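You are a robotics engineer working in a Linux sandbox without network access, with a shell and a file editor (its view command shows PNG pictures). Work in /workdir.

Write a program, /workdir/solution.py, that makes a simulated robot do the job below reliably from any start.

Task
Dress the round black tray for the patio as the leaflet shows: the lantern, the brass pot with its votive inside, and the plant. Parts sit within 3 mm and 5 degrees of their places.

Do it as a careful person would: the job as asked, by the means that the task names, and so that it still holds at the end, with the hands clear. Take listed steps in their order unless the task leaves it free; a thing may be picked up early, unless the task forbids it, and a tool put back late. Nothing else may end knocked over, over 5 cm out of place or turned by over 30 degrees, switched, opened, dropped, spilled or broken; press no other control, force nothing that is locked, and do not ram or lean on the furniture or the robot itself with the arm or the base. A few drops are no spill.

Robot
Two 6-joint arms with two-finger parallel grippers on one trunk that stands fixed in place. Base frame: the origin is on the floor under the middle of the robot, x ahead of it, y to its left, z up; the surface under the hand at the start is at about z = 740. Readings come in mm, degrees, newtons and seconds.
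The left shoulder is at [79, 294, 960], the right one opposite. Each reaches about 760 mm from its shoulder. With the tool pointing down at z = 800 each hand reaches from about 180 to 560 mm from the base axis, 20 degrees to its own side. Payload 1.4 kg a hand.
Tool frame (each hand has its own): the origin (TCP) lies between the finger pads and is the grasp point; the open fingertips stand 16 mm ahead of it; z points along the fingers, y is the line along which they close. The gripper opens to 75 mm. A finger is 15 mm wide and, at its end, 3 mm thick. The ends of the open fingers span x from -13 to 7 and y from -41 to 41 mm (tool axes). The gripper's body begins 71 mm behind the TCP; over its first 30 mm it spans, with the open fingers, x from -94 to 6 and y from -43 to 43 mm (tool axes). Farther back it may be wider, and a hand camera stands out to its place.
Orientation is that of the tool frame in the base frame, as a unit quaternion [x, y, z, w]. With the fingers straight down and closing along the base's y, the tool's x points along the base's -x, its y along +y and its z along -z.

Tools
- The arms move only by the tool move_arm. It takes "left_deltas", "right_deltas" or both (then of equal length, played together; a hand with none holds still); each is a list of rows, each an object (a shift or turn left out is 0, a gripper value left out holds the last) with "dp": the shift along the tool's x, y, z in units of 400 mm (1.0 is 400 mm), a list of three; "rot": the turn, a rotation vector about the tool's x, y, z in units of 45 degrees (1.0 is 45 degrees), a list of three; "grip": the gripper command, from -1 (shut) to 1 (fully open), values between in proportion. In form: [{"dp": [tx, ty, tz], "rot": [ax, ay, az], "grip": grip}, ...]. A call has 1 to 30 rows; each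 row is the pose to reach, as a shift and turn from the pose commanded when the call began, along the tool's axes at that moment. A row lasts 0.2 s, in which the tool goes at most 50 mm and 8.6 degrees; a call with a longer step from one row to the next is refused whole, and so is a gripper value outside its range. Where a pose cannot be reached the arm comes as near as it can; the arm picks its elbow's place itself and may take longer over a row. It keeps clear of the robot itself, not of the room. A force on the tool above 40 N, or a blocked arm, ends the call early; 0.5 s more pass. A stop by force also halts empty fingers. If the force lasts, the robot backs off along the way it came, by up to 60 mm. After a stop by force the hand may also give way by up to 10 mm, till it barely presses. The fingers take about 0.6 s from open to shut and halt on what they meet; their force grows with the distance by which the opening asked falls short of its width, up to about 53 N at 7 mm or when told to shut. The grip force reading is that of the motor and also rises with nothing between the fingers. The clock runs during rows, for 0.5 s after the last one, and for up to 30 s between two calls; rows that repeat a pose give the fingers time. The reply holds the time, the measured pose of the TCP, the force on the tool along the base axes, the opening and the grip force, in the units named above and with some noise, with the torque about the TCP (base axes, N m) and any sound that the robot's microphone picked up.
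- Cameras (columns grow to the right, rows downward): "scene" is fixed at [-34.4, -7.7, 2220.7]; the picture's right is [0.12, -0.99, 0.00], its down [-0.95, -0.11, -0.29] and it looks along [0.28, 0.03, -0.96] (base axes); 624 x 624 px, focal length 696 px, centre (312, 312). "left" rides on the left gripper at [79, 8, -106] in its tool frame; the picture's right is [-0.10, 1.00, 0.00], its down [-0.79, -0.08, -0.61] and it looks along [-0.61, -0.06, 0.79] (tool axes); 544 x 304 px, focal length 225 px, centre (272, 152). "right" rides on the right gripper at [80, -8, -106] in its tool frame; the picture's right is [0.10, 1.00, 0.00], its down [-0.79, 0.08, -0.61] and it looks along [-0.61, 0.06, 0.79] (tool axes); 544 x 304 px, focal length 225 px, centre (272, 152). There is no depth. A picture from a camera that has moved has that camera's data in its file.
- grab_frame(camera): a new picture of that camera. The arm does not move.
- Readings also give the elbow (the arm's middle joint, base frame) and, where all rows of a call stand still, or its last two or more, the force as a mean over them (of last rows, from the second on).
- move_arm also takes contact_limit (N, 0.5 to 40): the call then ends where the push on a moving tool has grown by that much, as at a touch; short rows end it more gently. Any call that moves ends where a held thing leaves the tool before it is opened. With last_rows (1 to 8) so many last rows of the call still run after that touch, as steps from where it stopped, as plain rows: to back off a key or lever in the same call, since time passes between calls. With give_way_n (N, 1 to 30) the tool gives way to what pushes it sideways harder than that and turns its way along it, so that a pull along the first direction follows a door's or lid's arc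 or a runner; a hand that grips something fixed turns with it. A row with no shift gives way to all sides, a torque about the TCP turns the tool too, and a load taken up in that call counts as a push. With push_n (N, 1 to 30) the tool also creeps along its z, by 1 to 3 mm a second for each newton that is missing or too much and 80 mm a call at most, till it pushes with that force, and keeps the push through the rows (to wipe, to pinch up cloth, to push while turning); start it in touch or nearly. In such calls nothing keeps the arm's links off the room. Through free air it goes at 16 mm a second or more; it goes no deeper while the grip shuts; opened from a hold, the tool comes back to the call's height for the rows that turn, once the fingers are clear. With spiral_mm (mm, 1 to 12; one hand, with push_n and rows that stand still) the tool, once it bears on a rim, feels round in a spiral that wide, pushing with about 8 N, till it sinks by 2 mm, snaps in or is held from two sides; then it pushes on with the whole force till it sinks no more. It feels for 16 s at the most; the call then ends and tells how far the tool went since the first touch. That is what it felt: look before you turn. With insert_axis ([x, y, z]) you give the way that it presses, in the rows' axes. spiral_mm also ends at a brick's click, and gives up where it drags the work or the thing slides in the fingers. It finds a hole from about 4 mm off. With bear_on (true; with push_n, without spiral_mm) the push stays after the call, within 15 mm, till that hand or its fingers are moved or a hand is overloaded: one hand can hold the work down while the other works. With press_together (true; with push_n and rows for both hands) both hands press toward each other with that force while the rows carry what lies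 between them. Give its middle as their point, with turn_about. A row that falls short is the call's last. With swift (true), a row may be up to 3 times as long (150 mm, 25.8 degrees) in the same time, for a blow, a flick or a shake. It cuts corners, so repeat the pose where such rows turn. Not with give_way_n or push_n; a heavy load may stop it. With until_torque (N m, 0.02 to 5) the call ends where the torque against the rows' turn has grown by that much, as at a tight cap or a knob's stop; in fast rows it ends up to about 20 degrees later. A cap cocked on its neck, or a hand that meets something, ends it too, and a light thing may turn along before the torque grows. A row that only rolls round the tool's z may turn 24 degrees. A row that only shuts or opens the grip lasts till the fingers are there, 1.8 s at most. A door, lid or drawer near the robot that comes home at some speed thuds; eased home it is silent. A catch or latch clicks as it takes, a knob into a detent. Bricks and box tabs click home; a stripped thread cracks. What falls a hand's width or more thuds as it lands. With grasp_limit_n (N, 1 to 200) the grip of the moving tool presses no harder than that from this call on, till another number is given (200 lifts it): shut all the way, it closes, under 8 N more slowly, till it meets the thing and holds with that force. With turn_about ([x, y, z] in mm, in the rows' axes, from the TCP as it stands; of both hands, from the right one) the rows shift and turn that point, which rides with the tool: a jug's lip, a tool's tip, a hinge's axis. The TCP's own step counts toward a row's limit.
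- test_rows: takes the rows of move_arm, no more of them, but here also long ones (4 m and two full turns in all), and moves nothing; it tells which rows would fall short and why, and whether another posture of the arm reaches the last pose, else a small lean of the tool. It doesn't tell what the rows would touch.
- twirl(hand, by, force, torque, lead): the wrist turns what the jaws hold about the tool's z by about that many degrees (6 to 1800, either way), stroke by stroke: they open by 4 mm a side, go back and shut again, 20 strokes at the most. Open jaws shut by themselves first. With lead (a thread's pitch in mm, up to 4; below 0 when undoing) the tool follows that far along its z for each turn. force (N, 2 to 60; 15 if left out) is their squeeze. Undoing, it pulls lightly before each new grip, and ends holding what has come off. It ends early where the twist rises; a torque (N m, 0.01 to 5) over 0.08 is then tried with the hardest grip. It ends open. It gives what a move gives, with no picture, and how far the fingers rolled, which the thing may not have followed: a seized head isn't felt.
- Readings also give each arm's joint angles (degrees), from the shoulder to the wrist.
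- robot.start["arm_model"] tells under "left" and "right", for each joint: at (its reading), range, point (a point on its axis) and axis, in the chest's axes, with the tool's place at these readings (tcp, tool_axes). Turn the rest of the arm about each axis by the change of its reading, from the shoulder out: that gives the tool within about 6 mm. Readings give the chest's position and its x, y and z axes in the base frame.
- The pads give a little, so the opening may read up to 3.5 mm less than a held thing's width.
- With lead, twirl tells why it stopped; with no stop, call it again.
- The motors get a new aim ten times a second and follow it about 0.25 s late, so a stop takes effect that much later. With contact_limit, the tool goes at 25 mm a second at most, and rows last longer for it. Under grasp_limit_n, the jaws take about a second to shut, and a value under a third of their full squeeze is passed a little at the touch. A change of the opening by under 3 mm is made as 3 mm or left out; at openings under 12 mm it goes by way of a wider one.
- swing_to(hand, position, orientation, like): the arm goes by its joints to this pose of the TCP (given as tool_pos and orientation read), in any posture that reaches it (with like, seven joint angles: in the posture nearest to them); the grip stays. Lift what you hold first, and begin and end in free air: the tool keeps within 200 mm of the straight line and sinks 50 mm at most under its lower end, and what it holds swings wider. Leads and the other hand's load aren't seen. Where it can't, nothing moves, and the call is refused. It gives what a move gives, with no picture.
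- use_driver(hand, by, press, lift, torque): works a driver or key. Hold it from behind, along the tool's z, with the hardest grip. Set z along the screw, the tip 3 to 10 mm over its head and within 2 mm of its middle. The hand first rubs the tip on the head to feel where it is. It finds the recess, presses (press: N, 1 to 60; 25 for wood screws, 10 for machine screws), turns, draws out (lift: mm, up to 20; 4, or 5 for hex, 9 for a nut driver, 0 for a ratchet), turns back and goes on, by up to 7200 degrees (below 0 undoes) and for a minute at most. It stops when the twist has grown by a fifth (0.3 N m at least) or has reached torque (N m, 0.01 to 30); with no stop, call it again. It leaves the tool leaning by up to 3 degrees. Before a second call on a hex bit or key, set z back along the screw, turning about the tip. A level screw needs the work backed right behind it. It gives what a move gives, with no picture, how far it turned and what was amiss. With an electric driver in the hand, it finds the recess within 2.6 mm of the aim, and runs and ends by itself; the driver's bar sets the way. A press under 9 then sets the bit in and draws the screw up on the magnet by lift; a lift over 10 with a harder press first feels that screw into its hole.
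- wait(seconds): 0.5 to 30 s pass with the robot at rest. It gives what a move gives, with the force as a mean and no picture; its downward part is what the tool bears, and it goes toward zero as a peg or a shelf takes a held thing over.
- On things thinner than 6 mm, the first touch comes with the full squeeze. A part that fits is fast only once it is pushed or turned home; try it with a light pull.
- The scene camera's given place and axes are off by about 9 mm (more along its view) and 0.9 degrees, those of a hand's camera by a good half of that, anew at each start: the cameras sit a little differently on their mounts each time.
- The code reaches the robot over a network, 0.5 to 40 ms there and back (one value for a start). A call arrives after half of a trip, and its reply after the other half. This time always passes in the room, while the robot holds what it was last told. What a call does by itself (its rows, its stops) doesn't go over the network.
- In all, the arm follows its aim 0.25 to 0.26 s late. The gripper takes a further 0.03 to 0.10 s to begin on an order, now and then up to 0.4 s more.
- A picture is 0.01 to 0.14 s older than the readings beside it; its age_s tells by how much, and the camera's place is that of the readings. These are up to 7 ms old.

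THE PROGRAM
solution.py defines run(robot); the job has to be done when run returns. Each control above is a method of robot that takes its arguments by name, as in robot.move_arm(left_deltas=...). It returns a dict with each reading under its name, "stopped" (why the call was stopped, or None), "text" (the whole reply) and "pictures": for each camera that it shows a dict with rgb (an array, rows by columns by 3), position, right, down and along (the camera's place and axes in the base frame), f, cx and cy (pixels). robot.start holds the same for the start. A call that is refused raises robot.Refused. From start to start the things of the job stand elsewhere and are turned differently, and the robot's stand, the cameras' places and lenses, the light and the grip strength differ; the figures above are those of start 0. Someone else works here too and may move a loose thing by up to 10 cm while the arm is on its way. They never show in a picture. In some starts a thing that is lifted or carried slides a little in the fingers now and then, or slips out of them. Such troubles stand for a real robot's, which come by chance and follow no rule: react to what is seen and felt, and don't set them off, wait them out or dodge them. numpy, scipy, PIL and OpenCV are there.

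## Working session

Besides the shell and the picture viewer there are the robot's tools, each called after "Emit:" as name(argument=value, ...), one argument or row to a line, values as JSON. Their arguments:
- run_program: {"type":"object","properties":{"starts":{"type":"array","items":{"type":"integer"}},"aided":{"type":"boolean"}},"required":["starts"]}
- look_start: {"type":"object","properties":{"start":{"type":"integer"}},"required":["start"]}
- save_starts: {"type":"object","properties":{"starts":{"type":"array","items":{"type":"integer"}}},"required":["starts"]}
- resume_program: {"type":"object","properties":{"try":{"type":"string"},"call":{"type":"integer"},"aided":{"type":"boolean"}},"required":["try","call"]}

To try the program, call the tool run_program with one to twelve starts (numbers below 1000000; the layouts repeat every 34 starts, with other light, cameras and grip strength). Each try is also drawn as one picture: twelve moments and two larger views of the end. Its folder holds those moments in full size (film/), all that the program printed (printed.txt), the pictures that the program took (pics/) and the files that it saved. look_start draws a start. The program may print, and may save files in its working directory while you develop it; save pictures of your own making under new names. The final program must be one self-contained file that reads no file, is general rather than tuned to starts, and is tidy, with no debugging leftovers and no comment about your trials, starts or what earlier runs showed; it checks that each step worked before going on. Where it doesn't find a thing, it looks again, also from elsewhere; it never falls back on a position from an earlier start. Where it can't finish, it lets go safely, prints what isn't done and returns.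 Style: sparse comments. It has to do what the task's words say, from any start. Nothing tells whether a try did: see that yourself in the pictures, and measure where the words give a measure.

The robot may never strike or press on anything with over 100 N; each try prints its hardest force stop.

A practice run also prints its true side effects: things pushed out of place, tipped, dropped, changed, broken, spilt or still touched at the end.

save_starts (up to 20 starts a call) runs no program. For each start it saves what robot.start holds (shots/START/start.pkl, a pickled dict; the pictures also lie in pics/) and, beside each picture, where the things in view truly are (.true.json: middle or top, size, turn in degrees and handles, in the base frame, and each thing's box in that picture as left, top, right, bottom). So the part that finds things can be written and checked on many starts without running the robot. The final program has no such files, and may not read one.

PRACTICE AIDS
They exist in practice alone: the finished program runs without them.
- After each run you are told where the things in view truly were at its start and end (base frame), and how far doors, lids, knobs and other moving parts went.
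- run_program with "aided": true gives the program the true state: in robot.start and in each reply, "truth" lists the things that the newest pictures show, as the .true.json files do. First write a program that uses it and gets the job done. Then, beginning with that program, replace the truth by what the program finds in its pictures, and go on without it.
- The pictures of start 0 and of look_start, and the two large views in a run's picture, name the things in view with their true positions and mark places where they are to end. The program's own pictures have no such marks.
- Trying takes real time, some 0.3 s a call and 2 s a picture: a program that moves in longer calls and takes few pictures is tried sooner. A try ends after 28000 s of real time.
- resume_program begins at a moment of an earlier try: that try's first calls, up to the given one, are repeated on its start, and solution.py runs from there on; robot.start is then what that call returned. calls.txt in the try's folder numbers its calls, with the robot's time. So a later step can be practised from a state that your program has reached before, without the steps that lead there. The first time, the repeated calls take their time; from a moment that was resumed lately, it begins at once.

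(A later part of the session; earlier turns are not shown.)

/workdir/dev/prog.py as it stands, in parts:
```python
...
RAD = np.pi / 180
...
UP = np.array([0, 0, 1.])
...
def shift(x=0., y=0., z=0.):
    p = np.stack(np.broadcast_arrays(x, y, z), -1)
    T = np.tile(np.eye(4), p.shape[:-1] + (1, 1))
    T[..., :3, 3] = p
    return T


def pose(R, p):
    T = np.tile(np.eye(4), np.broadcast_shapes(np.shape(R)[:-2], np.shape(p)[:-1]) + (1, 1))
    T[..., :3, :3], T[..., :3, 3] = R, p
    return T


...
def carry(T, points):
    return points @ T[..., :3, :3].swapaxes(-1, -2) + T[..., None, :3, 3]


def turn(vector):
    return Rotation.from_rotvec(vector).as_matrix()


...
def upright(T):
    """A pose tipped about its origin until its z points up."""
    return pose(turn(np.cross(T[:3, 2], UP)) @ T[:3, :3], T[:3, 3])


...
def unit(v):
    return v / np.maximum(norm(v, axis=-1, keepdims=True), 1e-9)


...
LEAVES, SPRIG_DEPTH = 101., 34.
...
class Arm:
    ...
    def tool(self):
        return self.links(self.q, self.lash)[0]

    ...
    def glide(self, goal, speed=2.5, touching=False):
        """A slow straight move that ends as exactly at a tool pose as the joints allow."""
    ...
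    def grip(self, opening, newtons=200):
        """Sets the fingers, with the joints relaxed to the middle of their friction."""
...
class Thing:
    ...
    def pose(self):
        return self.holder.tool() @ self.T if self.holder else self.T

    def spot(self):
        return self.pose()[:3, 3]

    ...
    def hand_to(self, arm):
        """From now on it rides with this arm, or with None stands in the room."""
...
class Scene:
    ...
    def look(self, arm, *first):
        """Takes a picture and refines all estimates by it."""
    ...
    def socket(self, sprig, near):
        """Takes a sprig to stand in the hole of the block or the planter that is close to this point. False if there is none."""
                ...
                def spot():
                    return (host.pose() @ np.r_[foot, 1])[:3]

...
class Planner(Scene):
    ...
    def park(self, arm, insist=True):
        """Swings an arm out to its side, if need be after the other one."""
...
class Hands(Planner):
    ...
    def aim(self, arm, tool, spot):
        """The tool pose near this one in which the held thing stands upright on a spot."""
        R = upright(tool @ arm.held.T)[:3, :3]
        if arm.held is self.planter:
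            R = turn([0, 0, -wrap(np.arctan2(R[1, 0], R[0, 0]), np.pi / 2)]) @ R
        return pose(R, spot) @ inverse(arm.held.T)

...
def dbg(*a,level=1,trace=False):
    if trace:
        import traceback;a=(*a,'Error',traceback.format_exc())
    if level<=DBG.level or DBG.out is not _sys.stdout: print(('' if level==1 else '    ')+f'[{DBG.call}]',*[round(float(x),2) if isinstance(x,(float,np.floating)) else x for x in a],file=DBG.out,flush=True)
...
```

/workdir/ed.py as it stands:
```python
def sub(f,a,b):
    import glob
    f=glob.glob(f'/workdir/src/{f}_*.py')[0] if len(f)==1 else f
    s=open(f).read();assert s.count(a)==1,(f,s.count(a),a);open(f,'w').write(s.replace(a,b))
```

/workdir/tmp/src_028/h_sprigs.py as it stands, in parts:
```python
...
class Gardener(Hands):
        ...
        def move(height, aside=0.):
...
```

```bash
cd /workdir; cat src/b_shapes.py src/f_plan.py
```

```text
# ---------------------------------------------------------------- shapes

FOCAL, CENTRE, WIDTH, HEIGHT = 224.7, np.array([271.5, 151.5]), 544, 304
TINTS = np.float32([[1, -.5, -.5], [-1, -.5, -.7], [.5, -.5, 1], [.15, 0, 1], [0, 1, -.6], [0, -1, .1], [0, 0, 0]])
PALE, DARK, BRASS, GOLD, PINK, GREEN, ANY = range(7)
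ALL, NEAR, FAR = 0, 1, -1
IN, OUT, EITHER = 1, -1, 0


class Shape:
    """A profile, revolved about z or drawn out along y, and the edges that show in a picture.

    rings: radius, height, tint, the side that has the tint, the arc that shows[, centre x, y].
    Of several radii and heights, the outermost forms the edge.
    walls: radius and height at both ends, tint. lines: two ends, tint; the tint lies to the left.
    paint: radius, height and colour. fades: a tint that is lost in the hand's shadow.
    give: how far it may be brushed. waist: the height that it rests on when it lies on its side.
    """
    PAD, CELL = 40., .5

    def __init__(self, profile, rings=(), walls=(), lines=(), depth=None, paint=(), kg=0.,
                 tip=False, give=0., fades=None, waist=None):
        self.profile = np.array(profile, float)
        self.rings, self.walls, self.lines, self.depth, self.paint, self.kg = rings, walls, lines, depth, paint, kg
        self.tip, self.give, self.fades = tip, give, fades
        self.radius, self.height = abs(self.profile[:, 0]).max(), self.profile[:, 1].max()
        self.span = np.sqrt(self.radius ** 2 + self.height ** 2 / 4 + (depth or 0) ** 2 / 4)
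        self.on_side = waist and shift(z=self.radius) @ spin(Y, np.pi / 2) @ shift(z=-waist)
        self.corner = np.array([-self.radius, 0]) - self.PAD
        cells = ((np.array([self.radius, self.height]) + self.PAD - self.corner) / self.CELL).astype(int)
        solid = np.zeros(cells[::-1] + 1, np.uint8)
        for side in (1,) if depth else (1, -1):
            cv2.fillPoly(solid, [np.int32(np.round((self.profile * [side, 1] - self.corner) / self.CELL))], 1)
        self.field = (cv2.distanceTransform(1 - solid, cv2.DIST_L2, 5)
                      - cv2.distanceTransform(solid, cv2.DIST_L2, 5) + solid) * self.CELL
        if depth:
            self.skin = np.array([(x, y, z) for x, z in subdivide(self.profile, 40) for y in np.linspace(-depth / 2, depth / 2, 15)])
        else:
            hull = cv2.convexHull(np.float32(np.vstack([self.profile, self.profile * [0, 1]])))[:, 0]
            rim = subdivide(self.profile if self.profile[1, 0] < 5 else np.vstack([hull, hull[:1]]), 22)
            self.skin = np.vstack([circle(r, z, np.linspace(0, 2 * np.pi, int(r / 3) + 4)[1:]) for r, z in rim if r > 2])

    def distance(self, p):
        across = p[..., X] if self.depth else np.hypot(p[..., X], p[..., Y])
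        u, v = (across - self.corner[0]) / self.CELL + .5, (p[..., Z] - self.corner[1]) / self.CELL + .5
        i, j = np.clip(u, 0, self.field.shape[1] - 1), np.clip(v, 0, self.field.shape[0] - 1)
        d = self.field[j.astype(int), i.astype(int)] + .7 * self.CELL * np.maximum(abs(u - i), abs(v - j))
        return np.maximum(d, abs(p[..., Y]) - self.depth / 2) if self.depth else d

    def edges(self, T, plain=False):
        """Points, directions, tints and sides of the edges that face a camera; T is the pose it sees."""
        eye = inverse(T)[:3, 3]
        bearing, rows = np.arctan2(eye[Y], eye[X]), [np.zeros((0, 8))]

        def count(length, middle, most):
            return int(np.clip(length * FOCAL / norm(eye - middle) / 3, 4, most))

        def add(points, way, tint, side):
            rows.append(np.c_[points, way + 0 * points, np.tile([tint, side], (len(points), 1))])

        for r, z, tint, side, arc, *centre in self.rings:
            if plain and centre:
                continue
            r, z, middle = np.atleast_1d(r), np.atleast_1d(z), np.r_[centre or (0, 0), 0]
            a = bearing + np.linspace(0, 2 * np.pi, max(10, count(2 * np.pi * r[0], middle + [0, 0, z[0]], 140)), endpoint=False)
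            out = circle(1, 0, a)
            sight = unit(eye - middle - circle(r[0], z[0], a))
            up = np.sign(sight[0, Z])
            facing = up * (sight * out).sum(1)
            k = (np.outer(up * sight[:, Z], r) - np.outer(facing, z)).argmax(1)
            keep = (abs(sight[:, Z]) > .2) & (arc * facing >= 0)
            add((middle + circle(r[k], z[k], a))[keep], np.cross([0, 0, up], out[keep]), tint, side)
        for r0, z0, r1, z1, tint in self.walls:
            aside = np.hypot(eye[X], eye[Y])
            if aside > 1.5 * max(r0, r1):
                length = np.hypot(r1 - r0, z1 - z0) * aside / norm(eye - [0, 0, z1])
                f = np.linspace(0, 1, count(length, [0, 0, z1], 30))[:, None]
                for side in (1, -1):
                    a = bearing + side * np.arccos(r0 / aside)
                    ends = circle(r0, z0, a), circle(r1, z1, a)
                    add(ends[0] + f * (ends[1] - ends[0]), side * unit(ends[1] - ends[0]), tint, IN)
                if self.tip:
                    across = circle(1, 0, bearing + np.pi / 2)
                    down, a = np.cross(across, unit(eye)), np.linspace(-1.1, 1.1, 6)[:, None]
                    down *= -np.sign(down[Z])
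                    add([0, 0, r0] + r0 * (down * np.cos(a) + across * np.sin(a)), across * np.cos(a) - down * np.sin(a), tint, IN)
        for a, b, tint in self.lines:
            a, b = np.array(a, float), np.array(b, float)
            n = count(norm(b - a), (a + b) / 2, 40)
            add(a + (np.arange(n)[:, None] + .5) / n * (b - a), unit(b - a), tint, IN)
        return np.vstack(rows)

    def sketch(self, eye):
        """A few of the edges, as seen from a point of its own frame."""
        edges = self.edges(shift(*-eye), True)
        edges = edges[~self.hides(edges[:, :3], eye, 2., -.8)]
        return edges[::len(edges) // 40 + 1]

    def hides(self, points, eye, start, skin):
        """Which of these points, given in its own frame, it hides from the eye."""
        sight = unit(eye - points)
        middle = [0, 0, self.height / 2] - points
        nearest = (middle * sight).sum(1)
        hidden = (norm(middle - nearest[:, None] * sight, axis=1) < self.span) & (nearest > -self.span)
        if hidden.any():
            t = np.maximum(nearest[hidden] - self.span, start)[:, None] + np.arange(0, 2 * self.span, max(1.5, 2 * skin))
            inside = self.distance(points[hidden, None] + sight[hidden, None] * t[..., None]) < skin
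            hidden[hidden] = (inside & (t < norm(eye - points[hidden], axis=1)[:, None])).any(1)
        return hidden


def circle(r, z, a):
    return np.stack([r * np.cos(a), r * np.sin(a), z + 0 * a], -1)


def subdivide(points, step):
    points = np.asarray(points, float)
    parts = [np.linspace(a, b, int(norm(b - a) / step) + 1, endpoint=False) for a, b in zip(points, points[1:])]
    return np.vstack(parts + [points[-1:]])


def outline(corners, tint):
    return [(a, b, tint) for a, b in zip(corners, corners[1:])]


HOLES = circle(34.6, 78.1, (45 + 90 * np.arange(4)) * RAD)
SOCKETS = circle(56.6, 40., (45 + 90 * np.arange(4)) * RAD)
FINGER = np.array([[-42, 0, -37.9], [-16.7, 0, 1.6], [-4.5, 0, 15.4], [5.7, 0, 15.3], [7.2, 2.1, 14.1],
                   [9.3, 5.7, -15.4], [12.5, 18.1, -53.8], [17.4, 15.1, -63.2]])
OPEN = 75.
LEAVES, SPRIG_DEPTH = 101., 34.

SHAPES = {
    'tray': Shape(
        [(0, 0), (159.5, 0), (161, 19.5), (157.5, 19.5), (156, 6), (0, 6)],
        [(160.7, 18, DARK, IN, FAR), (159, 3.5, DARK, IN, NEAR), (155, 8.3, PALE, IN, FAR)],
        paint=[(130, 6, 'black'), (60, 6, 'black')]),
    'lantern base': Shape(
        [(0, 0), (56, 0), (59.5, 4), (59.5, 15.5), (56.2, 15.5), (56.2, 7), (28.2, 7), (28.2, 27.5), (25.3, 27.5), (25.3, 7), (0, 7)],
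        [(59.25, 15.3, PALE, IN, ALL), (56.2, 15.1, PALE, OUT, FAR), (28.1, 27.3, PALE, IN, ALL), (25.4, 27.3, PALE, OUT, ALL)],
        paint=[(52, 10, 'white'), (35, 10, 'white'), (4, 20, 'white')], kg=.17),
    'candle': Shape(
        [(0, 0), (23, 0), (23, 79.5), (4, 78), (3, 90), (0, 90)],
        [(22.4, 79.5, PALE, IN, FAR), (22.9, 1.3, PALE, IN, NEAR)], [(23, 6, 23, 76, PALE), (3.8, 81, 2.4, 88, GOLD)],
        paint=[(14, 79, 'cream'), (14, 40, 'cream'), (14, 5, 'cream')], kg=.08, fades=PALE, waist=40),
    'sleeve': Shape(
        [(48.2, 0), (54, 0), (54, 149.5), (48.2, 149.5), (48.2, 0)],
        [(54.1, 148.8, PALE, IN, ALL), (48.2, 149.4, PALE, OUT, ALL), (53.8, .9, PALE, IN, NEAR)], [(54, 5, 54, 145, PALE)],
        paint=[(51, 149, 'white')], kg=.36, waist=75),
    'lantern lid': Shape(
        [(0, 0), (47, 0), (47, 6), (55, 6), (55, 10.5), (41, 15), (40, 21), (9, 25), (11, 27), (11, 42.5), (0, 42.5)],
        [(55.3, 10.2, PALE, IN, ALL), (40.9, 20.9, PALE, IN, NEAR), (41.2, 16.4, PALE, OUT, NEAR),
         (11.8, 41.2, PALE, OUT, FAR), (10.9, 25.9, PALE, OUT, NEAR)],
        paint=[(48, 12, 'white'), (30, 22, 'white'), (5, 42, 'black')], kg=.13),
    'pot': Shape(
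        [(0, 0), (42, 0), (52, 16), (52.5, 61.5), (48.6, 61.5), (48.6, 20), (41, 4.5), (23, 4.5), (23, 12), (21, 12), (21, 4.5), (0, 4.5)],
        [(52.3, 61.3, BRASS, IN, ALL), (49, 61.1, BRASS, OUT, ALL), (41.2, 5, BRASS, IN, FAR),
         (22.3, 12.2, BRASS, OUT, FAR), (20, 5, BRASS, IN, FAR)],
        [(52.2, 20, 52.3, 58, BRASS)], paint=[(46, 60, 'brass'), (25, 30, 'brass')], kg=.2, waist=34),
    'votive': Shape(
        [(0, 0), (20, 0), (20, 43.5), (17.5, 43.5), (17.5, 37), (0, 37)],
        [(19.8, 43, PINK, IN, FAR), (17.8, 37.3, GREEN, IN, FAR), (17.6, 43, GREEN, IN, NEAR), (19.5, .8, PINK, IN, NEAR)],
        [(20, 4, 20, 40, PINK)], paint=[(18.5, 42, 'pink'), (7, 40, 'cream')], kg=.05, fades=PINK, waist=22),
    'pot lid': Shape(
        [(0, 0), (47.5, 0), (47.5, 5), (52.3, 5), (52.3, 9.5), (40, 19), (30, 23), (5, 28), (8.3, 32), (8.3, 44), (0, 44.5)],
        [((52.1, 47, 40, 30), (9.5, 14.6, 19.6, 23), GOLD, IN, ALL), ((8.6, 8.6, 7.9, 6.3), (31.4, 42.7, 44.4, 45.2), ANY, EITHER, ALL)],
        paint=[(45, 12, 'brass'), (22, 22, 'brass')], kg=.1),
    'planter': Shape(
        [(0, 0), (53, 0), (56.3, 97), (51.1, 97), (51.1, 77.5), (0, 77.5)],
        [(56.6, 96.7, PALE, IN, ALL), (51.1, 96.6, PALE, OUT, ALL)]
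        + [(r, z, PALE, side, ALL, x, y) for x, y, z in HOLES for r, side in ((7.05, IN), (4.05, OUT))],
        paint=[(53.8, 97, 'white'), (12, 80, 'moss')], kg=.4, waist=49),
    'sprig': Shape(
        [(0, 0), (3.5, 2), (3.5, 62), (17, 72), (22, 90), (22, 118), (12, 136), (0, 138)],
        walls=[(3.5, 5, 3.5, 55, GREEN)], kg=.02, tip=True, give=4, waist=LEAVES),
    'block': Shape(
        [(-55, 0), (55, 0), (55, 40), (-55, 40)], depth=110,
        lines=outline([(55, 55, 40), (-55, 55, 40), (-55, -55, 40), (55, -55, 40), (55, 55, 40)], PALE),
        rings=[(4.3, z, PALE, OUT, ALL, x, y) for x, y, z in SOCKETS],
        paint=[(48, 40, 'white'), (20, 40, 'white')]),
    'leaflet': Shape(
        [(0, 0), (193, 0), (193, 2), (6, 2), (48, 80), (134, 110), (134, 265)], depth=420,
        lines=outline([(80, 210, 158), (0, 210, 1), (0, -210, 1), (80, -210, 158)], PALE)),
    'hand': Shape(
        [(0, 0), (9, 0), (9, 9)],
        lines=outline((FINGER + [0, OPEN / 2, 0])[::-1], DARK) + outline((FINGER + [0, OPEN / 2, 0]) * [1, -1, 1], DARK)),
}


# ---------------------------------------------------------------- planning

POST = Shape([(0, 0), (52, 0), (52, 125), (0, 125)])
GUARD = Shape([(-156, 0), (156, 0), (156, 63), (-156, 63)], depth=850)
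LOW_ZONE = Shape([(-150, 0), (170, 0), (170, 38), (-150, 38)], depth=500)
TALL_ZONE = Shape([(0, 0), (300, 0), (300, 300), (0, 300)], depth=500)
WALL = Shape([(0, 0), (60, 0), (60, 600), (0, 600)], depth=2000)
PARKED = np.array([72, -5, 95, 80, 0, 0]) * RAD


class Planner(Scene):
    """Collision-free moves and places to look from."""

    def solids(self, ignore=()):
        """The things, the robot's own stand, the wall and the neighbours' stretches of the table."""
        if self.tray.T is None:
            return self.bodies(ignore) + [TRUNK]
        low = 800 + 4 * min(self.setbacks, 4)
        zones = (LOW_ZONE, 0, low), (LOW_ZONE, 0, -low), (TALL_ZONE, 190, 920), (TALL_ZONE, 190, -920), (WALL, 440, 0)
        return self.bodies(ignore) + [TRUNK] + [(zone, shift(*self.tray.spot() + [x, y, 0])) for zone, x, y in zones]

    def clearance(self, arm, q, opening=None, ignore=(), floor=TABLE, alone=False):
        """The least distance to anything, for each row of joint readings. alone: as if it had no load and no partner."""
        centres, radii, T = arm.balls(q, arm.width if opening is None else opening)
        big = radii >= 15
        as_read = carry(shift(z=-797) @ chain(arm.shoulder, q)[0], hand_dots(OPEN))
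        guard = 4 * (GUARD.distance(as_read) - np.maximum(radii[9:], 6.5) - 6).min(-1)
        if arm.held and not alone:
            skin = carry(T @ arm.held.T, arm.held.shape.skin)
            centres, radii = np.concatenate([centres, skin], -2), np.r_[radii, np.zeros(skin.shape[-2])]
            big = np.r_[big, np.arange(skin.shape[-2]) % 9 == 0]
        room = (centres[..., Z] - radii).min(-1) - floor
        room = np.where(room > 0, room * (1 + 2 * alone), room)
        for shape, there in self.solids([arm.held, *ignore]):
            room = np.minimum(room, (shape.distance(carry(inverse(there), centres)) - radii).min(-1) + shape.give)
        post = POST.distance(centres[..., 8:, :] - arm.shoulder + [0, 0, 70]) - radii[8:]
        own = norm(centres[..., 8:, :][..., big[8:], None, :] - centres[..., None, :4, :], axis=-1) - radii[8:][big[8:], None] - 38
        room = np.min([room, guard, post.min(-1), own.min((-1, -2))], 0)
        if alone:
            return room
        theirs, sizes, _ = self.other(arm).balls(self.other(arm).q, self.other(arm).width)
        keep = (sizes >= 15) | (np.arange(len(sizes)) % 6 == 0)
        few = big | (np.arange(len(radii)) % 6 == 0)
        apart = norm(centres[..., few, None, :] - theirs[keep], axis=-1) - radii[few, None] - sizes[keep] - 20
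        return np.minimum(room, apart.min((-1, -2)))

    @staticmethod
    def leg(arm, a, b):
        """Joint readings from a to b: straight and without tipping the hand, if the arm can."""
        ends = arm.links(np.array([a, b]))[0]
        f = np.linspace(0, 1, int(max(norm(ends[1, :3, 3] - ends[0, :3, 3]) / 14, abs(b - a).max() / (4 * RAD))) + 3)[:, None]
        plain = a + f * (b - a)
        R = arm.links(plain)[0][:, :3, :3]
        up = (R @ unit(ends[0, 2, :3] * (1 - f) + ends[1, 2, :3] * f)[..., None])[..., 0]
        level = arm.solve(pose(turn(np.cross(up, [0, 0, 1])) @ R, ends[0, :3, 3] * (1 - f) + ends[1, :3, 3] * f))
        level[[0, -1]] = a, b
        smooth = within(level[1:-1], -RAD).all() and abs(np.diff(level, axis=0)).max() < 12 * RAD
        return level if smooth else plain

    @staticmethod
    def raised(arm, q, height):
        """Readings that put the tool this much higher, as straight above as the arm can."""
        T = arm.links(q)[0]
        inward = unit((arm.shoulder - T[:3, 3]) * [1, 1, 0])
        for back in (0, 15, 40):
            higher = arm.solve(shift(*inward * back + [0, 0, height]) @ T)
            if within(higher):
                return higher
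        return np.clip(q - [0, height / 450, 0, 0, 0, 0], LOW, HIGH)

    def route(self, arm, goal, opening=None, margin=14.):
        """The shortest low way to these readings that keeps clear, as a list of legs."""
        ends = np.array([arm.q, goal])
        spots = arm.links(ends)[0][:, :3, 3]
        floor = TABLE + 14
        at_ends = self.clearance(arm, ends, opening, floor=floor)
        checked = {}

        def free(a, b):
            key = a.tobytes() + b.tobytes()
            if key not in checked:
                leg = self.leg(arm, a, b)
                T = arm.links(leg)[0]
                needed = margin
                for k in (0, 1):
                    away = np.maximum(norm(T[:, :3, 3] - spots[k], axis=1), 100 * abs(leg - ends[k]).max(1))
                    aside = norm(T[:, :2, 3] - spots[k, :2], axis=1) + 60 * abs(leg - ends[k])[:, [0, 4, 5]].max(1)
                    needed = np.minimum(needed, at_ends[k] - 2 + .08 * away + .3 * aside)
                checked[key] = leg if (self.clearance(arm, leg, opening, floor=floor) >= needed).all() else None
            return checked[key]

        def attempt(stops):
            stops = [q for k, q in enumerate(stops) if k == 0 or abs(q - stops[k - 1]).max() > 1e-4]
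            legs = []
            for a, b in zip(stops, stops[1:]):
                legs.append(free(a, b))
                if legs[-1] is None:
                    return None
            return legs

        top = spots[:, Z].max()
        heights = [(0, 0)] + sorted({tuple(np.maximum(z - spots[:, Z], 0)) for z in np.r_[
            spots[:, Z].min() + np.arange(15, top - spots[:, Z].min(), 25), top + np.array([0, 15, 30, 50, 75, 105, 140, 190])]})
        stages = [[self.raised(arm, q, h) if h > 1 else q for q, h in zip(ends, pair)] for pair in heights]
        for a, b in stages:
            legs = attempt([arm.q, a, b, goal])
            if legs is not None:
                return legs
        random = np.random.default_rng(0)
        starts = [a for a, _ in stages if attempt([arm.q, a]) is not None]
        stops = [b for _, b in stages if attempt([b, goal]) is not None]
        for k in range(260):
            a, b = starts[random.integers(len(starts))], stops[random.integers(len(stops))]
            f = random.uniform()
            via = a + f * (b - a) + random.normal(size=6) * (6 + k / 8) * RAD
            if within(via) and (not arm.held or arm.links(via)[0][2, :3] @ arm.tool()[2, :3] > .9 - k / 600):
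                legs = attempt([arm.q, a, via, b, goal])
                if legs is not None:
                    return legs
        if margin > 5:
            return self.route(arm, goal, opening, 5.)
        raise Trouble(f'no free way for the {arm.name} arm')

    def go(self, arm, goal, opening=None):
        """Moves to these readings, and sets the empty fingers on the way."""
        legs = self.route(arm, goal, None if opening is None else max(opening, arm.width))
        dbg('go', arm.name, len(legs), arm.links(goal)[0][:3, 3], goal / RAD, level=2)
        if legs:
            arm.travel(legs, 26. if arm.held else 42., opening)
        elif opening is not None:
            arm.grip(opening)

    def park(self, arm, insist=True):
        """Swings an arm out to its side, if need be after the other one."""
        goal = PARKED * [arm.side, 1, 1, 1, 1, 1]
        try:
            if abs(goal - arm.q).max() > 3 * RAD:
                self.go(arm, goal, None if arm.held else OPEN)
        except Trouble:
            if not insist or self.other(arm).hold:
                raise
            self.park(self.other(arm), False)
            self.park(arm, False)

    @staticmethod
    def strain(q):
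        """A cost for postures near the joints' limits or with the arm stretched out."""
        spare = np.minimum(q - LOW, HIGH - q)
        spare[..., 2] = np.minimum(spare[..., 2], q[..., 2] - STRETCHED)
        return (np.maximum(1 - spare / (22 * RAD), 0) ** 2).sum(-1) + .15 * (q[..., 4:] ** 2).sum(-1)

    def viewpoints(self, arm, probes, distance, slant=15., bearing=None, twist=None, row=62, lowest=0., through=()):
        """Readings at which these points show well above the fingers, at about this distance and slant; best first."""
        spot = probes.mean(0)
        home = np.arctan2(*(arm.shoulder - spot)[1::-1])
        d, tilt, around, roll = grid(distance * np.array([.85, 1, 1.2, 1.5]), np.arange(0, 80, 9) * RAD,
                                     np.arange(0, 360, 20) * RAD, np.array([0, -30, 30, -60, 60, -90, 90, -125, 125, 180]) * RAD)
        aimed = shift(*spot) @ spin(Z, home + around + np.pi) @ spin(Y, np.pi - tilt) @ shift(z=-d) @ spin(Z, roll + np.pi / 2)
        tools = aimed @ spin(X, np.arctan2(row - CENTRE[1], FOCAL)) @ inverse(arm.lens())
        q = arm.solve(tools)
        cost = abs(tilt / RAD - slant) / 14 + 3.5 * abs(np.log(d / distance)) + self.strain(q) + .4 * norm(q - arm.q, axis=1)
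        if bearing is not None:
            cost += 3 * np.sin(tilt) * abs(wrap(home + around - bearing))
        if twist is not None:
            cost += 3 * abs(q[:, 5] - twist)
        order = np.argsort(cost)
        order = order[within(q[order], 2 * RAD) & (tools[order, Z, 3] > lowest)]
        centres, radii, _ = self.other(arm).balls(self.other(arm).q, self.other(arm).width)
        for first in range(0, len(order), 60):
            batch = order[first:first + 60]
            for k in batch[self.clearance(arm, q[batch], OPEN) > 18]:
                eye = aimed[k, :3, 3]
                ray = np.linspace(probes, eye, 25).reshape(-1, 3)
                if (norm(ray[:, None] - centres, axis=2) > radii + 6).all() and not any(
                        shape.hides(carry(inverse(T), probes), (inverse(T) @ np.r_[eye, 1])[:3], 12., 1.).any() for shape, T in self.bodies(through)):
                    yield q[k]

    def view_from(self, arm, spot, distance, slant=15., **wishes):
        """Moves the camera to where it sees a spot."""
        self.go_to_any(arm, self.viewpoints(arm, spot + circle(18, 0, np.arange(4) * np.pi / 2), distance, slant, **wishes))

    def go_to_any(self, arm, goals):
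        for goal in itertools.islice(goals, 6):
            try:
                return self.go(arm, goal, None if arm.held else OPEN)
            except Trouble as trouble:
                dbg('no way', trouble)
        raise Trouble(f'the {arm.name} camera finds no place to look from')
```

```bash
cd /workdir; sed -n 44,120p src/g_hands.py; cat t87.py; cat runs/030*/exp.txt | cut -c1-200
```

```text
         'sprig': Hold([(slanted(70 + slant / 3, slant), (slant - 48) / 16) for slant in (48, 55, 62, 69, 76)], 37, 34, 8, 27, 27)}
BY_LEAVES = Hold([(slanted(height + 6 * (slant < 50), side * slant), abs(slant - 90) / 40 + abs(height - 100) / 4)
                  for height in (100, 112) for slant in (90, 70, 110, 56, 130, 48, 42, 37, 141) for side in (1, -1)], 37, 34, 8, 27, 27)
BY_STEM = Hold([(slanted(max(height - less, 9), side * slant, 8), 1 + abs(slant - 90) / 40 + less / 15) for less in (0, 18, 37)
                for height, slant in ((32, 90), (42, 108), (22, 72), (46, 122), (14, 55), (46, 134), (12, 45), (46, 145), (10, 36), (46, 157))
                if less < height for side in (1, -1)], 7, 16, 15, 2, 22)
ASKEW = Hold([(slanted(height, side * slant, deep) @ spin(Z, skew * RAD), 12 + abs(skew) / 15 + deep / 3)
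              for height, slant, deep in ((112, 80, 3), (112, 62, 3), (112, 50, 3), (115, 38, 3), (121, 34, 8), (121, 44, 8))
              for side in (1, -1) for skew in range(-50, 51, 20)], 37, 30, 8, 22, 38)
TURNING = {'sprig': (BY_LEAVES, BY_STEM, ASKEW), 'votive': [lying_hold(24, 40, 20)], 'candle': [lying_hold(50, 46, 25)]}


class Seat:
    """Where a part belongs: on its host, so far down inside a rim, and to be brought in from so high.

    root: the seat on the tray that it stands over.
    """

    def __init__(self, host, offset, depth=0., clear=0., root=None, leeway=1.):
        self.host, self.offset, self.depth, self.hover = host, np.array(offset), depth, max(clear + 14, depth + 32)
        self.root, self.leeway = root or self, leeway + .3 * bool(depth)

    def spot(self):
        return self.host.spot() + (self.host.pose()[:3, :3] @ self.offset if self.host.name == 'planter' else self.offset)

    def target(self):
        """The spot to aim at: within its play, toward where the plan has it."""
        off = (self.root.spot() - self.spot()) * [1, 1, 0]
        return self.spot() + off / max(1.4, norm(off))

    def holds(self, sprig):
        return sprig.T is not None and norm(sprig.spot() - self.spot()) < 6 and sprig.tilt() < 10 * RAD

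    def miss(self, thing):
        """How far a thing is beside and above its seat."""
        off = thing.spot() - self.spot()
        dbg('over', thing.name, off, thing.tilt() / RAD)
        return norm(off[:2]), off[Z]


class Hands(Planner):
    """Picking parts up and setting them down."""

    def __init__(self, robot):
        super().__init__(robot)
        self.seats, self.placed = {}, {}

    def stack(self, seat):
        """The parts that have been placed over the same spot of the tray, from the bottom up."""
        return [thing for thing, its in self.placed.items() if its.root is seat.root]

    def sighted(self, view, thing, least=.5):
        fit = view.fits.get(thing)
        if thing in self.sprigs and (not fit or fit.count < 28):
            return self.leafy(view, thing)
        return bool(fit and fit.match > least)

    @staticmethod
    def backed(tools, way, up=UP):
        """Tool poses drawn back this far, as near to a direction as the plane of the fingers allows."""
        across = tools[..., :3, 1]
        return pose(tools[..., :3, :3], tools[..., :3, 3] + way * unit(up - across * (across @ up)[..., None]))

    @staticmethod
    def way_in(thing):
        """The direction that the fingers come from: along the axis of a thing that is held by its wall."""
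        return UP if thing.name in TURNING else thing.pose()[:3, 2]

    def headroom(self, thing):
        """How far a part has to rise to come out of its seat, if it is in there."""
        seat = self.seats.get(thing.name)
        return seat.hover if seat and seat.depth and seat.host.T is not None and norm(thing.spot() - seat.spot()) < 30 else 0

    def stand_cost(self, arm, tools, rise, opening, thing, up=UP, extra=0., limit=None):
        """How awkward it is to come down to each of these tool poses. After setbacks, chance has a say.

        With a limit, only the best pose is sought, and only if it costs less than that.
import sys,glob,pickle,re;sys.path.insert(0,'/workdir/dev')
import numpy as np
np.set_printoptions(precision=1,suppress=True,linewidth=170)
R=[]
for d in sorted(sum((glob.glob(f'runs/{a}*') for a in sys.argv[1:]),[])):
    log=pickle.load(open(d+'/log.pkl','rb'));pl=None;sp={}
    for n,k,r in log:
        for t in r.get('truth') or []:
            if t['name']=='round planter': pl=t
            if t['name']=='boxwood sprig' and pl and abs(t['centre'][2]-858)<2 and t['tilt']<10:
                o=np.subtract(t['centre'],pl['centre'])[:2]
                if abs(abs(o)-24.5).max()<8: sp[tuple(np.sign(o))]=t
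    s=''
    for k,t in sp.items():
        a=np.radians((pl['yaw']+45)%90-45);h=np.array([[np.cos(a),-np.sin(a)],[np.sin(a),np.cos(a)]])@np.array(k)*24.5
        e=np.subtract(t['centre'],pl['centre'])[:2]-h;R.append([*e,t['tilt'],*k]);s+=f" {np.hypot(*e):.1f}/t{t['tilt']}"
    print(d[5:],s,end=' |' if len(R)%8 else '\n')
R=np.array(R);print()
for t in np.unique(R[:,2]): m=R[:,2]==t;r=np.hypot(R[m,0],R[m,1]);print('tilt',t,m.sum(),'mean',r.mean().round(2),'max',r.max().round(1),'vec',R[m,:2].mean(0))
print('outward',(R[:,:2]*R[:,3:]).mean(0))
slant 48.7750223428028 ahead [ 0.63  0.78 -0.  ]
-4 3(-1.5,-2.5) 3(-2.5,-1.5) 3(-2.5,-1.5) | [-8.  -0.5] 3(-2.5,-1.5) | [-2.7 -0.9] 2(-0.5,-1.5) -> 2(-0.5,-1.5)
-2 4(-2.5,-3.5) 4(-2.5,-1.5) 4(-2.5,-1.5) | [-4.3 -0.1] 2(-1.5,-1.5) | [ 0.  -0.6] 0(0.5,0.5) -> 0(0.5,0.5)
0 3(-1.5,-2.5) 4(-2.5,-1.5) 3(-2.5,-1.5) | [-2.9  0. ] 2(-0.5,-0.5) | [-0.3 -0.6] 0(0.5,0.5) -> 0(0.5,0.5)
2 3(-2.5,-1.5) 3(-2.5,-1.5) 3(-2.5,-1.5) | [-0.   1.5] 1(-0.5,0.5) | [2.9 0.1] 1(1.5,1.5) -> 2(1.5,1.5)
4 1(-0.5,-0.5) 0(-0.5,0.5) 0(-0.5,0.5) | [ 1.4 -0.1] 1(0.5,1.5) | [ 4.6 -0.5] 4(2.5,2.5) -> 4(2.5,2.5)
6 1(0.5,-0.5) 3(2.5,-0.5) 3(2.5,-0.5) | [ 2.9 -0. ] 3(2.5,1.5) | [ 6.4 -0.5] 4(2.5,2.5) -> 4(2.5,2.5)
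-3 1(0.5,0.5) 2(-1.5,-1.5) 2(-1.5,-1.5) | [-6.4  0.3] 2(-1.5,-1.5) | [-3.2 -0. ] 2(-0.5,-0.5) -> 2(-1.5,-1.5)
-1 4(-2.5,-2.5) 4(-2.5,-1.5) 4(-2.5,-1.5) | [-3.3  0.5] 2(-1.5,-0.5) | [-1.2  0.2] 1(-0.5,-0.5) -> 1(-0.5,0.5)
1 4(-1.5,-2.5) 4(-2.5,-1.5) 4(-2.5,-1.5) | [-3.2  0.1] 2(-0.5,-0.5) | [0.3 1.8] 1(0.5,1.5) -> 0(0.5,0.5)
3 4(-1.5,-2.5) 3(2.5,-0.5) 4(2.5,-1.5) | [ 0.3 -0.5] 3(2.5,1.5) | [2.8 0.9] 4(2.5,2.5) -> 4(2.5,2.5)
5 1(0.5,0.5) 3(2.5,1.5) 3(2.5,1.5) | [3.4 0.1] 3(2.5,2.5) | [ 6.2 -0.7] 4(2.5,2.5) -> 4(2.5,2.5)
0 1(0.5,1.5) 2(1.5,-0.5) 2(-1.5,-1.5) | [-2.1  0.9] 1(-0.5,0.5) | [1.2 0.5] 1(0.5,1.5) -> 3(2.5,1.5)
1 2(-0.5,-1.5) 3(2.5,0.5) 3(2.5,2.5) | [-1.   0.1] 3(2.5,2.5) | [ 1.8 -0. ] 3(2.5,2.5) -> 3(2.5,2.5)
2 2(0.5,-0.5) 3(2.5,-0.5) 3(2.5,-0.5) | [-0.3  0.4] 3(2.5,1.5) | [ 2.9 -0.1] 3(2.5,2.5) -> 3(2.5,2.5)
-1 1(0.5,0.5) 3(1.5,-1.5) 3(1.5,-1.5) | [-2.7 -0.5] 2(1.5,-0.5) | [-2.7 -0.4] 2(1.5,-0.5) -> 3(1.5,-1.5)
3 3(-1.5,-1.5) 3(-1.5,-1.5) 3(-1.5,-1.5) | [-0.   1.2] 0(0.5,1.5) | [4.6 0.5] 3(1.5,2.5) -> 3(1.5,2.5)
```

```bash
cd /workdir; cat t90.py; python t90.py 028 2>&1 | cut -c1-220 | head -70
```

```text
# planter pose and planted sprigs over the sprig stage
import sys,glob,pickle,re;sys.path.insert(0,'/workdir/dev')
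import numpy as np
for d in sorted(sum((glob.glob(f'runs/{a}*') for a in sys.argv[1:]),[])):
    log=pickle.load(open(d+'/log.pkl','rb'));txt=open(d+'/log.txt').read();rel={int(a):b for a,b in re.findall(r'\[(\d+)\] release (\d+)',txt)}
    t0=int(re.search(r'\[(\d+)\] placed lantern lid',txt)[1]);pl=None;sp={};mv=[]
    for c,(n,k,r) in enumerate(log):
        for t in r.get('truth') or []:
            if t['name']=='round planter':
                if pl and c>t0 and (t['centre'],t['yaw'])!=(pl['centre'],pl['yaw']): mv.append(f"{c}:{np.subtract(t['centre'],pl['centre'])[:2].astype(int)}{t['yaw']-pl['yaw']:.0f}")
                pl=t
            if t['name']=='boxwood sprig' and pl and 856<t['centre'][2]<876 and t['tilt']<10:
                o=np.subtract(t['centre'],pl['centre'])[:2]
                if abs(abs(o)-24.5).max()<8:
                    h=sp.setdefault(tuple(np.sign(o)),[]);tag='W'+rel[c] if c in rel else 'o' if c-2 in rel else 'b' if c-4 in rel else ''
                    if h and h[-1][0]=='b' and tag: tag=''
                    v=('h%d'%(t['centre'][2]-858) if t['centre'][2]>858 else '')+':%d'%t['tilt']
                    if not h or h[-1][1]!=v or (tag and not any(x[0]==tag or x[0][:1]=='W'==tag[:1] for x in h)): h.append((tag,v))
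    print(d[9:],' | '.join(' '.join(f'{a}{v}' for a,v in h) for h in sp.values()),'\n    planter',' '.join(mv))
start149 h13:1 :1 W50:1 :4 o:4 b:4 | h10:0 :0 W50:0 o:0 b:0 | h12:1 :1 W50:1 :0 o:0 b:0 :3 | h12:0 :0 W50:0 :1 o:3 b:3 
    planter 
start152 h14:1 :0 W50:0 :2 o:2 b:2 | h11:1 :1 W50:1 :0 o:3 b:3 | h11:0 :0 W50:0 o:0 b:0 | h13:1 :0 W50:0 :4 o:4 b:4 
    planter 
start155 h16:0 h2:0 W50h2:0 :2 o:2 b:2 | h11:1 :0 W50:0 o:0 b:0 | h15:1 :1 W50:1 :3 o:3 b:3 | h12:1 h13:1 :1 W50:1 :0 o:0 b:0 
    planter 
start161 h16:0 h2:0 W50h2:0 :0 o:0 b:0 | h14:1 h1:1 W50h1:1 :3 o:3 b:3 :4 | h14:1 :1 W50:1 :0 o:0 b:0 | h14:1 h1:1 W50h1:1 :0 o:0 b:0 
    planter 
start163 h16:0 h3:0 W50h3:0 :0 o:0 b:0 | h15:1 h1:1 W50h1:1 :0 o:0 b:0 :2 | h12:1 h1:1 W50h1:1 :2 o:2 b:2 :3 | h15:2 h3:2 :4 W50:4 o:4 b:4 
    planter 559:[1 0]0
start165 h12:1 :0 W50:0 :1 o:1 b:1 :0 :1 :0 | h13:1 :1 W50:1 o:1 b:1 :0 | h13:0 :0 W50:0 :2 o:2 b:2 | h14:0 h1:0 W50h1:0 :3 o:3 b:3 
    planter 
start166 h15:1 h1:1 W50h1:1 :3 o:2 b:2 :3 | h15:1 h3:0 W50h3:0 :0 o:0 b:0 | h10:0 :0 W50:0 o:0 b:0 | h15:2 :2 W50:2 :4 o:4 b:4 
    planter 
start168 h15:0 h1:0 W50h1:0 :0 o:0 b:0 | h12:1 :1 W50:1 :0 o:0 b:0 | h10:0 :0 W50:0 o:0 b:0 :2 | h14:1 h1:1 W50h1:1 :0 o:0 b:0 
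    planter 
start197 h17:1 h5:1 :1 W50:1 :0 o:0 b:0 | h14:1 :1 W50:1 :0 o:0 b:0 | h13:1 :1 W50:1 :0 o:0 b:0 | h14:0 :0 W50:0 :2 o:2 b:2 
    planter 
start200 h14:1 h1:1 W50h1:1 :0 o:0 b:0 | h14:0 :0 W50:0 :3 o:3 b:3 | h13:0 :0 W50:0 o:0 b:0 | h13:1 :1 W50:1 :0 o:0 b:0 
    planter 
```

```bash
cd /workdir; sed -n 1,110p src/a_geom.py
```

```text
"""Dress the patio tray as its leaflet shows.

Both arms calibrate themselves from their hand cameras while they work: one Kalman filter holds
the arms' errors and the poses of all parts, and is fed by the parts' outlines in the pictures.
Lengths are in mm, angles in radians, poses are 4 x 4 matrices.
"""
import functools
import itertools

import cv2
import numpy as np
from scipy.linalg import block_diag
from scipy.spatial.transform import Rotation

RAD = np.pi / 180
TABLE = 740.
X, Y, Z = 0, 1, 2
UP = np.array([0, 0, 1.])
norm = np.linalg.norm


class Trouble(Exception):
    """A step did not work out."""


# ---------------------------------------------------------------- poses

def spin(axis, angle):
    angle = np.asarray(angle, float)
    i, j = (axis + 1) % 3, (axis + 2) % 3
    T = np.tile(np.eye(4), angle.shape + (1, 1))
    T[..., i, i] = T[..., j, j] = np.cos(angle)
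    T[..., j, i] = np.sin(angle)
    T[..., i, j] = -T[..., j, i]
    return T


def shift(x=0., y=0., z=0.):
    p = np.stack(np.broadcast_arrays(x, y, z), -1)
    T = np.tile(np.eye(4), p.shape[:-1] + (1, 1))
    T[..., :3, 3] = p
    return T


def pose(R, p):
    T = np.tile(np.eye(4), np.broadcast_shapes(np.shape(R)[:-2], np.shape(p)[:-1]) + (1, 1))
    T[..., :3, :3], T[..., :3, 3] = R, p
    return T


def inverse(T):
    R = T[..., :3, :3].swapaxes(-1, -2)
    return pose(R, -(R @ T[..., :3, 3:])[..., 0])


def carry(T, points):
    return points @ T[..., :3, :3].swapaxes(-1, -2) + T[..., None, :3, 3]


def turn(vector):
    return Rotation.from_rotvec(vector).as_matrix()


def nudged(T, step):
    """T shifted and turned about its own origin, along its parent's axes."""
    step = np.asarray(step, float)
    return pose(turn(step[..., 3:]) @ T[..., :3, :3], T[..., :3, 3] + step[..., :3])


def gap(A, B):
    """The step that nudges B to A."""
    R = A[:3, :3] @ B[:3, :3].T
    return np.r_[A[:3, 3] - B[:3, 3], Rotation.from_matrix(R).as_rotvec()]


def along(axis, origin):
    """A pose whose z is this axis, with its y level."""
    return shift(*origin) @ spin(Z, np.arctan2(axis[Y], axis[X])) @ spin(Y, np.arccos(np.clip(axis[Z], -1, 1)))


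def upright(T):
    """A pose tipped about its origin until its z points up."""
    return pose(turn(np.cross(T[:3, 2], UP)) @ T[:3, :3], T[:3, 3])


def lever(offset):
    """Maps a step about one point to the same step about a point this far from it."""
    M = np.eye(6)
    M[:3, 3:] = np.cross(np.eye(3), offset).T
    return M


def both(R):
    return block_diag(R[:3, :3], R[:3, :3])


def unit(v):
    return v / np.maximum(norm(v, axis=-1, keepdims=True), 1e-9)


def wrap(angle, period=2 * np.pi):
    return (angle + period / 2) % period - period / 2


def sigmas(mm, degrees):
    return np.r_[np.broadcast_to(mm, 3), np.broadcast_to(degrees, 3) * RAD]


def grid(*axes):
    return [a.ravel() for a in np.meshgrid(*axes, indexing='ij')]
```

```bash
cd /workdir; grep -n "def socket" -A14 src/e_scene.py; grep -n "def leafy" -A18 src/*.py | cut -c1-190; grep -n "def look" -A42 src/e_scene.py | cut -c1-190
```

```text
305:    def socket(self, sprig, near):
306-        """Takes a sprig to stand in the hole of the block or the planter that is close to this point. False if there is none."""
307-        for host, holes in (self.block, SOCKETS), (self.planter, HOLES):
308-            for foot in holes - [0, 0, SPRIG_DEPTH] if host.T is not None else ():
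309-                def spot():
310-                    return (host.pose() @ np.r_[foot, 1])[:3]
311-
312-                if norm((spot() - near)[:2]) < 22:
313-                    sprig.put(shift(*spot()), sigmas(8, 3))
314-                    self.rest(sprig, host, spot, .7)
315-                    sprig.loosen(0, 2)
316-                    return True
317-        return False
318-
319-    def find_sprigs(self, views, sprigs):
src/e_scene.py:288:    def leafy(self, view, sprig):
src/e_scene.py-289-        T = sprig.pose()
src/e_scene.py-290-        shares = self.sprig_shares([(view, self.greenery(view))], (T @ [0, 0, LEAVES, 1])[None, :3], T[None, :3, 2])
src/e_scene.py-291-        dbg('leafy', shares[:, 0])
src/e_scene.py-292-        return shares[0, 0] > .55
src/e_scene.py-293-
src/e_scene.py-294-    def sprig_score(self, maps, middles, axes):
src/e_scene.py-295-        """How well sprigs fit the pictures. One that does not lie flat on the table needs something to rest on."""
src/e_scene.py-296-        leaves, stem, by_leaves, by_stem = self.sprig_shares(maps, middles, axes)
src/e_scene.py-297-        points = middles + np.array([0, 40, 70, 95])[:, None, None] * -axes
src/e_scene.py-298-        room = np.min([shape.distance(carry(inverse(T), points)) for shape, T in self.bodies([self.leaflet, *self.sprigs])], 0)
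src/e_scene.py-299-        propped = (room[0] < 30) | (room[1:].min(0) < 10)
src/e_scene.py-300-        raised = np.maximum(abs(middles[:, Z] - TABLE - 23), 80 * abs(axes[:, Z]))
src/e_scene.py-301-        sunk = np.maximum(np.maximum(TABLE + 2 - points[3, :, Z], TABLE + 20 - points[0, :, Z]), np.minimum(16 - room[0], 20))
src/e_scene.py-302-        return (leaves * (.6 + .6 * stem - .35 * by_stem - .3 * by_leaves)
src/e_scene.py-303-                - np.clip(.015 * (raised - 3), 0, np.where(propped, .06, .4)) - .015 * np.maximum(sunk, 0))
src/e_scene.py-304-
src/e_scene.py-305-    def socket(self, sprig, near):
src/e_scene.py-306-        """Takes a sprig to stand in the hole of the block or the planter that is close to this point. False if there is none."""
42:    def look(self, arm, *first):
43-        """Takes a picture and refines all estimates by it."""
44-        picture = self.robot.grab_frame(camera=arm.name)['pictures'][arm.name]
45-        axes = Rotation.from_matrix(np.transpose([picture[k] for k in ('right', 'down', 'along')])).as_matrix()
46-        arm.moved(joints_for(arm.shoulder, pose(axes, picture['position']) @ inverse(arm.mount)))
47-        view = View(picture['rgb'], arm)
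48-        dbg_view(self, view, 'before', first)
49-        if arm.hand_looks < 4 and arm.width > OPEN - 1 and not arm.held:
50-            self.see_hand(view)
51-        view.mask_hand()
52-        view.mask_arm(self.other(arm))
53-        eye = arm.camera()[:3, 3]
54-        rest = sorted(self.known(), key=lambda thing: norm(thing.spot() - eye) / thing.shape.radius ** .5)
55-        for thing in [*first, *(thing for thing in rest if thing not in first)]:
56-            self.track(view, thing, thing in first or thing.missed > 0)
57-        view.camera, view.q, view.lash = arm.camera(), arm.q, arm.lash
58-        dbg_view(self, view, 'after', first)
59-        return view
60-
61-    def absorb(self, fit, relative, blur):
62-        H = np.linalg.solve(np.eye(6) + fit.H * blur ** 2, fit.H)
63-
64-        def measure():
65-            T, J = relative()
66-            return gap(fit.T, T) + fit.rest, J
67-
68-        self.belief.fuse(measure, H)
69-
70-    def rest(self, thing, host, spot, play):
71-        """Takes into account that a thing stands flat on a spot of its host, within some play."""
72-        def measure():
73-            left = np.r_[spot() - thing.spot(), np.cross(thing.pose()[:3, 2], [0, 0, 1])]
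74-            return left, thing.jacobian() - lever(thing.spot() - host.spot()) @ host.jacobian() * [[1], [1], [1], [0], [0], [0]]
75-
76-        self.belief.fuse(measure, np.diag(sigmas((play, play, .6), (.3, .3, 1e3)) ** -2))
77-
78-    def see_hand(self, view):
79-        arm = view.arm
80-
81-        def relative():
82-            lens, J = arm.lens(), np.zeros((6, len(self.belief.P)))
83-            J[:, arm.index[LENS]] = -both(lens).T @ lever(-lens[:3, 3])
84-            return inverse(lens), J
```

```bash
cd /workdir; cp -r src tmp/src_pre031; python - <<'E'
from ed import sub
sub('a','import functools\n','import contextlib\nimport functools\n')
sub('h','''        move(-SPRIG_DEPTH - .5)
        sprig.hand_to(None)
        dbg('release', 50)
        arm.grip(arm.hold.width + 13)
        arm.hold = None
        self.socket(sprig, seat.spot())
        arm.glide(arm.tool() @ shift(z=-45), 4.)
        view = self.look(watcher, self.planter, sprig)
        self.park(watcher)
        return view
''','''        self.leave_upright(arm, seat, self.aim(arm, tool, seat.spot()))
        view = self.look(watcher, self.planter, sprig)
        self.park(watcher)
        return view

    def leave_upright(self, arm, seat, tool):
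        """A sprig may tip to any side in its hole. So it is let go leaning toward the hand, and then nudged upright."""
        sprig, R, ahead = arm.held, tool[:3, :3], unit(tool[:3, 2] * [1, 1, 0])

        def nudge(depth, speed=2.5):
            leaves = np.array([0, 0, 108]) - 16 * ahead
            arm.glide(pose(R, seat.spot() + leaves + depth * ahead - R @ FINGERTIP), speed)
            if arm.opening > 32:
                arm.grip(32)
            self.look(arm, self.planter)
            dbg('nudge', depth, (carry(arm.tool(), FINGERTIP)[0] - seat.spot() - leaves) @ np.c_[ahead, np.cross(UP, ahead), UP])
            return (carry(arm.tool(), FINGERTIP)[0] - seat.spot() - leaves) @ ahead

        pivot = seat.spot() + [0, 0, SPRIG_DEPTH / 2]
        with contextlib.suppress(Trouble):
            arm.glide(pose(turn(3.3 * RAD * np.cross(ahead, UP)), pivot) @ shift(*-pivot - [0, 0, .5]) @ tool, touching=True)
        sprig.hand_to(None)
        dbg('release', 50)
        arm.grip(arm.hold.width + 13)
        arm.hold = None
        self.socket(sprig, seat.spot())
        nudge(-14, 4.)
        for depth in -4.2, -1.2, -1.2, -1:
            if nudge(depth) > -1.9:
                break
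        arm.glide(arm.tool() @ shift(z=-25), 4.)
''')
sub('h','''class Gardener(Hands):''','''FINGERTIP = np.array([-4.5, 0, 16])


class Gardener(Hands):''')
E
sed -i 's/# -* sprigs$/&/' src/h_sprigs.py; head -12 src/h_sprigs.py; python build.py dev; python - <<'E'
import sys;sys.path.insert(0,'/workdir/dev')
import prog as P, numpy as np
print(P.carry(np.eye(4),P.FINGERTIP))
E
cat t77.py | head -60; cat dev/full.py
```

```text
# ---------------------------------------------------------------- sprigs

FINGERTIP = np.array([-4.5, 0, 16])


class Gardener(Hands):
    """Sprigs are planted with a slanted grip on their leaves, while the other hand watches."""

    def holes(self):
        """The planter's holes as seats, the farthest first."""
[[-4.5  0.  16. ]]
# whole job with the kinematic stand-in, from the true layouts
import sys,time,pickle
from t55 import *
import prog
L=pickle.load(open('tmp/layouts.pkl','rb'))
NAMES={'round tray':'tray','lantern base':'lantern base','battery candle':'candle','lattice sleeve':'sleeve','lantern lid':'lantern lid','brass pot':'pot','scented votive':'votive','pot lid':'pot lid','round planter':'planter','sprig block':'block'}
def make(k,rng,jit=0,placed=True):
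    class R: start=pickle.load(open('shots/0/start.pkl','rb'))
    job=Job(R);v=L[k];g=np.array([9+rng.normal()*5,rng.normal()*3,0])
    for a in job.arms:
        a.q=PARKED*[a.side,1,1,1,1,1];a.error[ZERO]=rng.normal(size=6)*np.array([.8,.8,.8,2.5,1.5,1.5])*RAD
    for n,m in NAMES.items():
        if n in v: job.parts[m].T=shift(*(g+[*v[n]['centre'][:2],TABLE]))@spin(Z,v[n]['yaw']*RAD*(m!='tray'))
    f=v.get('tray leaflet') or dict(centre=np.array(v['round tray']['centre'])+[320,20,0],yaw=-90)
    job.leaflet.T=shift(*(g+[*f['centre'][:2],TABLE]))@spin(Z,(f['yaw']+90)*RAD)@shift(-96)
    for s,t in zip(job.sprigs,v['sprigs']):
        h=(t['yaw']-90)*RAD+rng.normal()*jit*RAD;ax=circle(np.sin(t['tilt']*RAD),np.cos(t['tilt']*RAD),np.array(h));s.T=along(ax,g+t['centre']-69*ax+[*rng.normal(size=2)*jit,0])
    if placed:
        for n,s in job.seats.items(): job.parts[n].T=shift(*s.spot());job.placed[job.parts[n]]=s
    return fake(job)
if __name__=='__main__':
  rng=np.random.default_rng(int(sys.argv[1]))
  for k in map(int,sys.argv[2:]):
    job=make(k,rng);o=[];t0=time.time()
    def dbg(*a,level=1,trace=0):
        if a[0] in('TROUBLE','TROUBLE in recovery'): o.append(f'<{a[1]}>')
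        if a[0]=='rearrange': o.append(f'r{a[1]:.1f}'+'A'*a[3])
        if a[0]=='placed sprig': o.append('OK')
    prog.dbg=dbg
    try:
        job.fit_sprigs();job.review()
        for a in job.arms: job.park(a)
    except Trouble as t: o.append('FAILED')
    print(k,round(time.time()-t0),job.calls,' '.join(o)[:300],flush=True)
import sys; sys.path.insert(0,'/workdir/dev')
import prog as P, harness as H
def run(robot):
    H.harness(robot,P,P.run)
```

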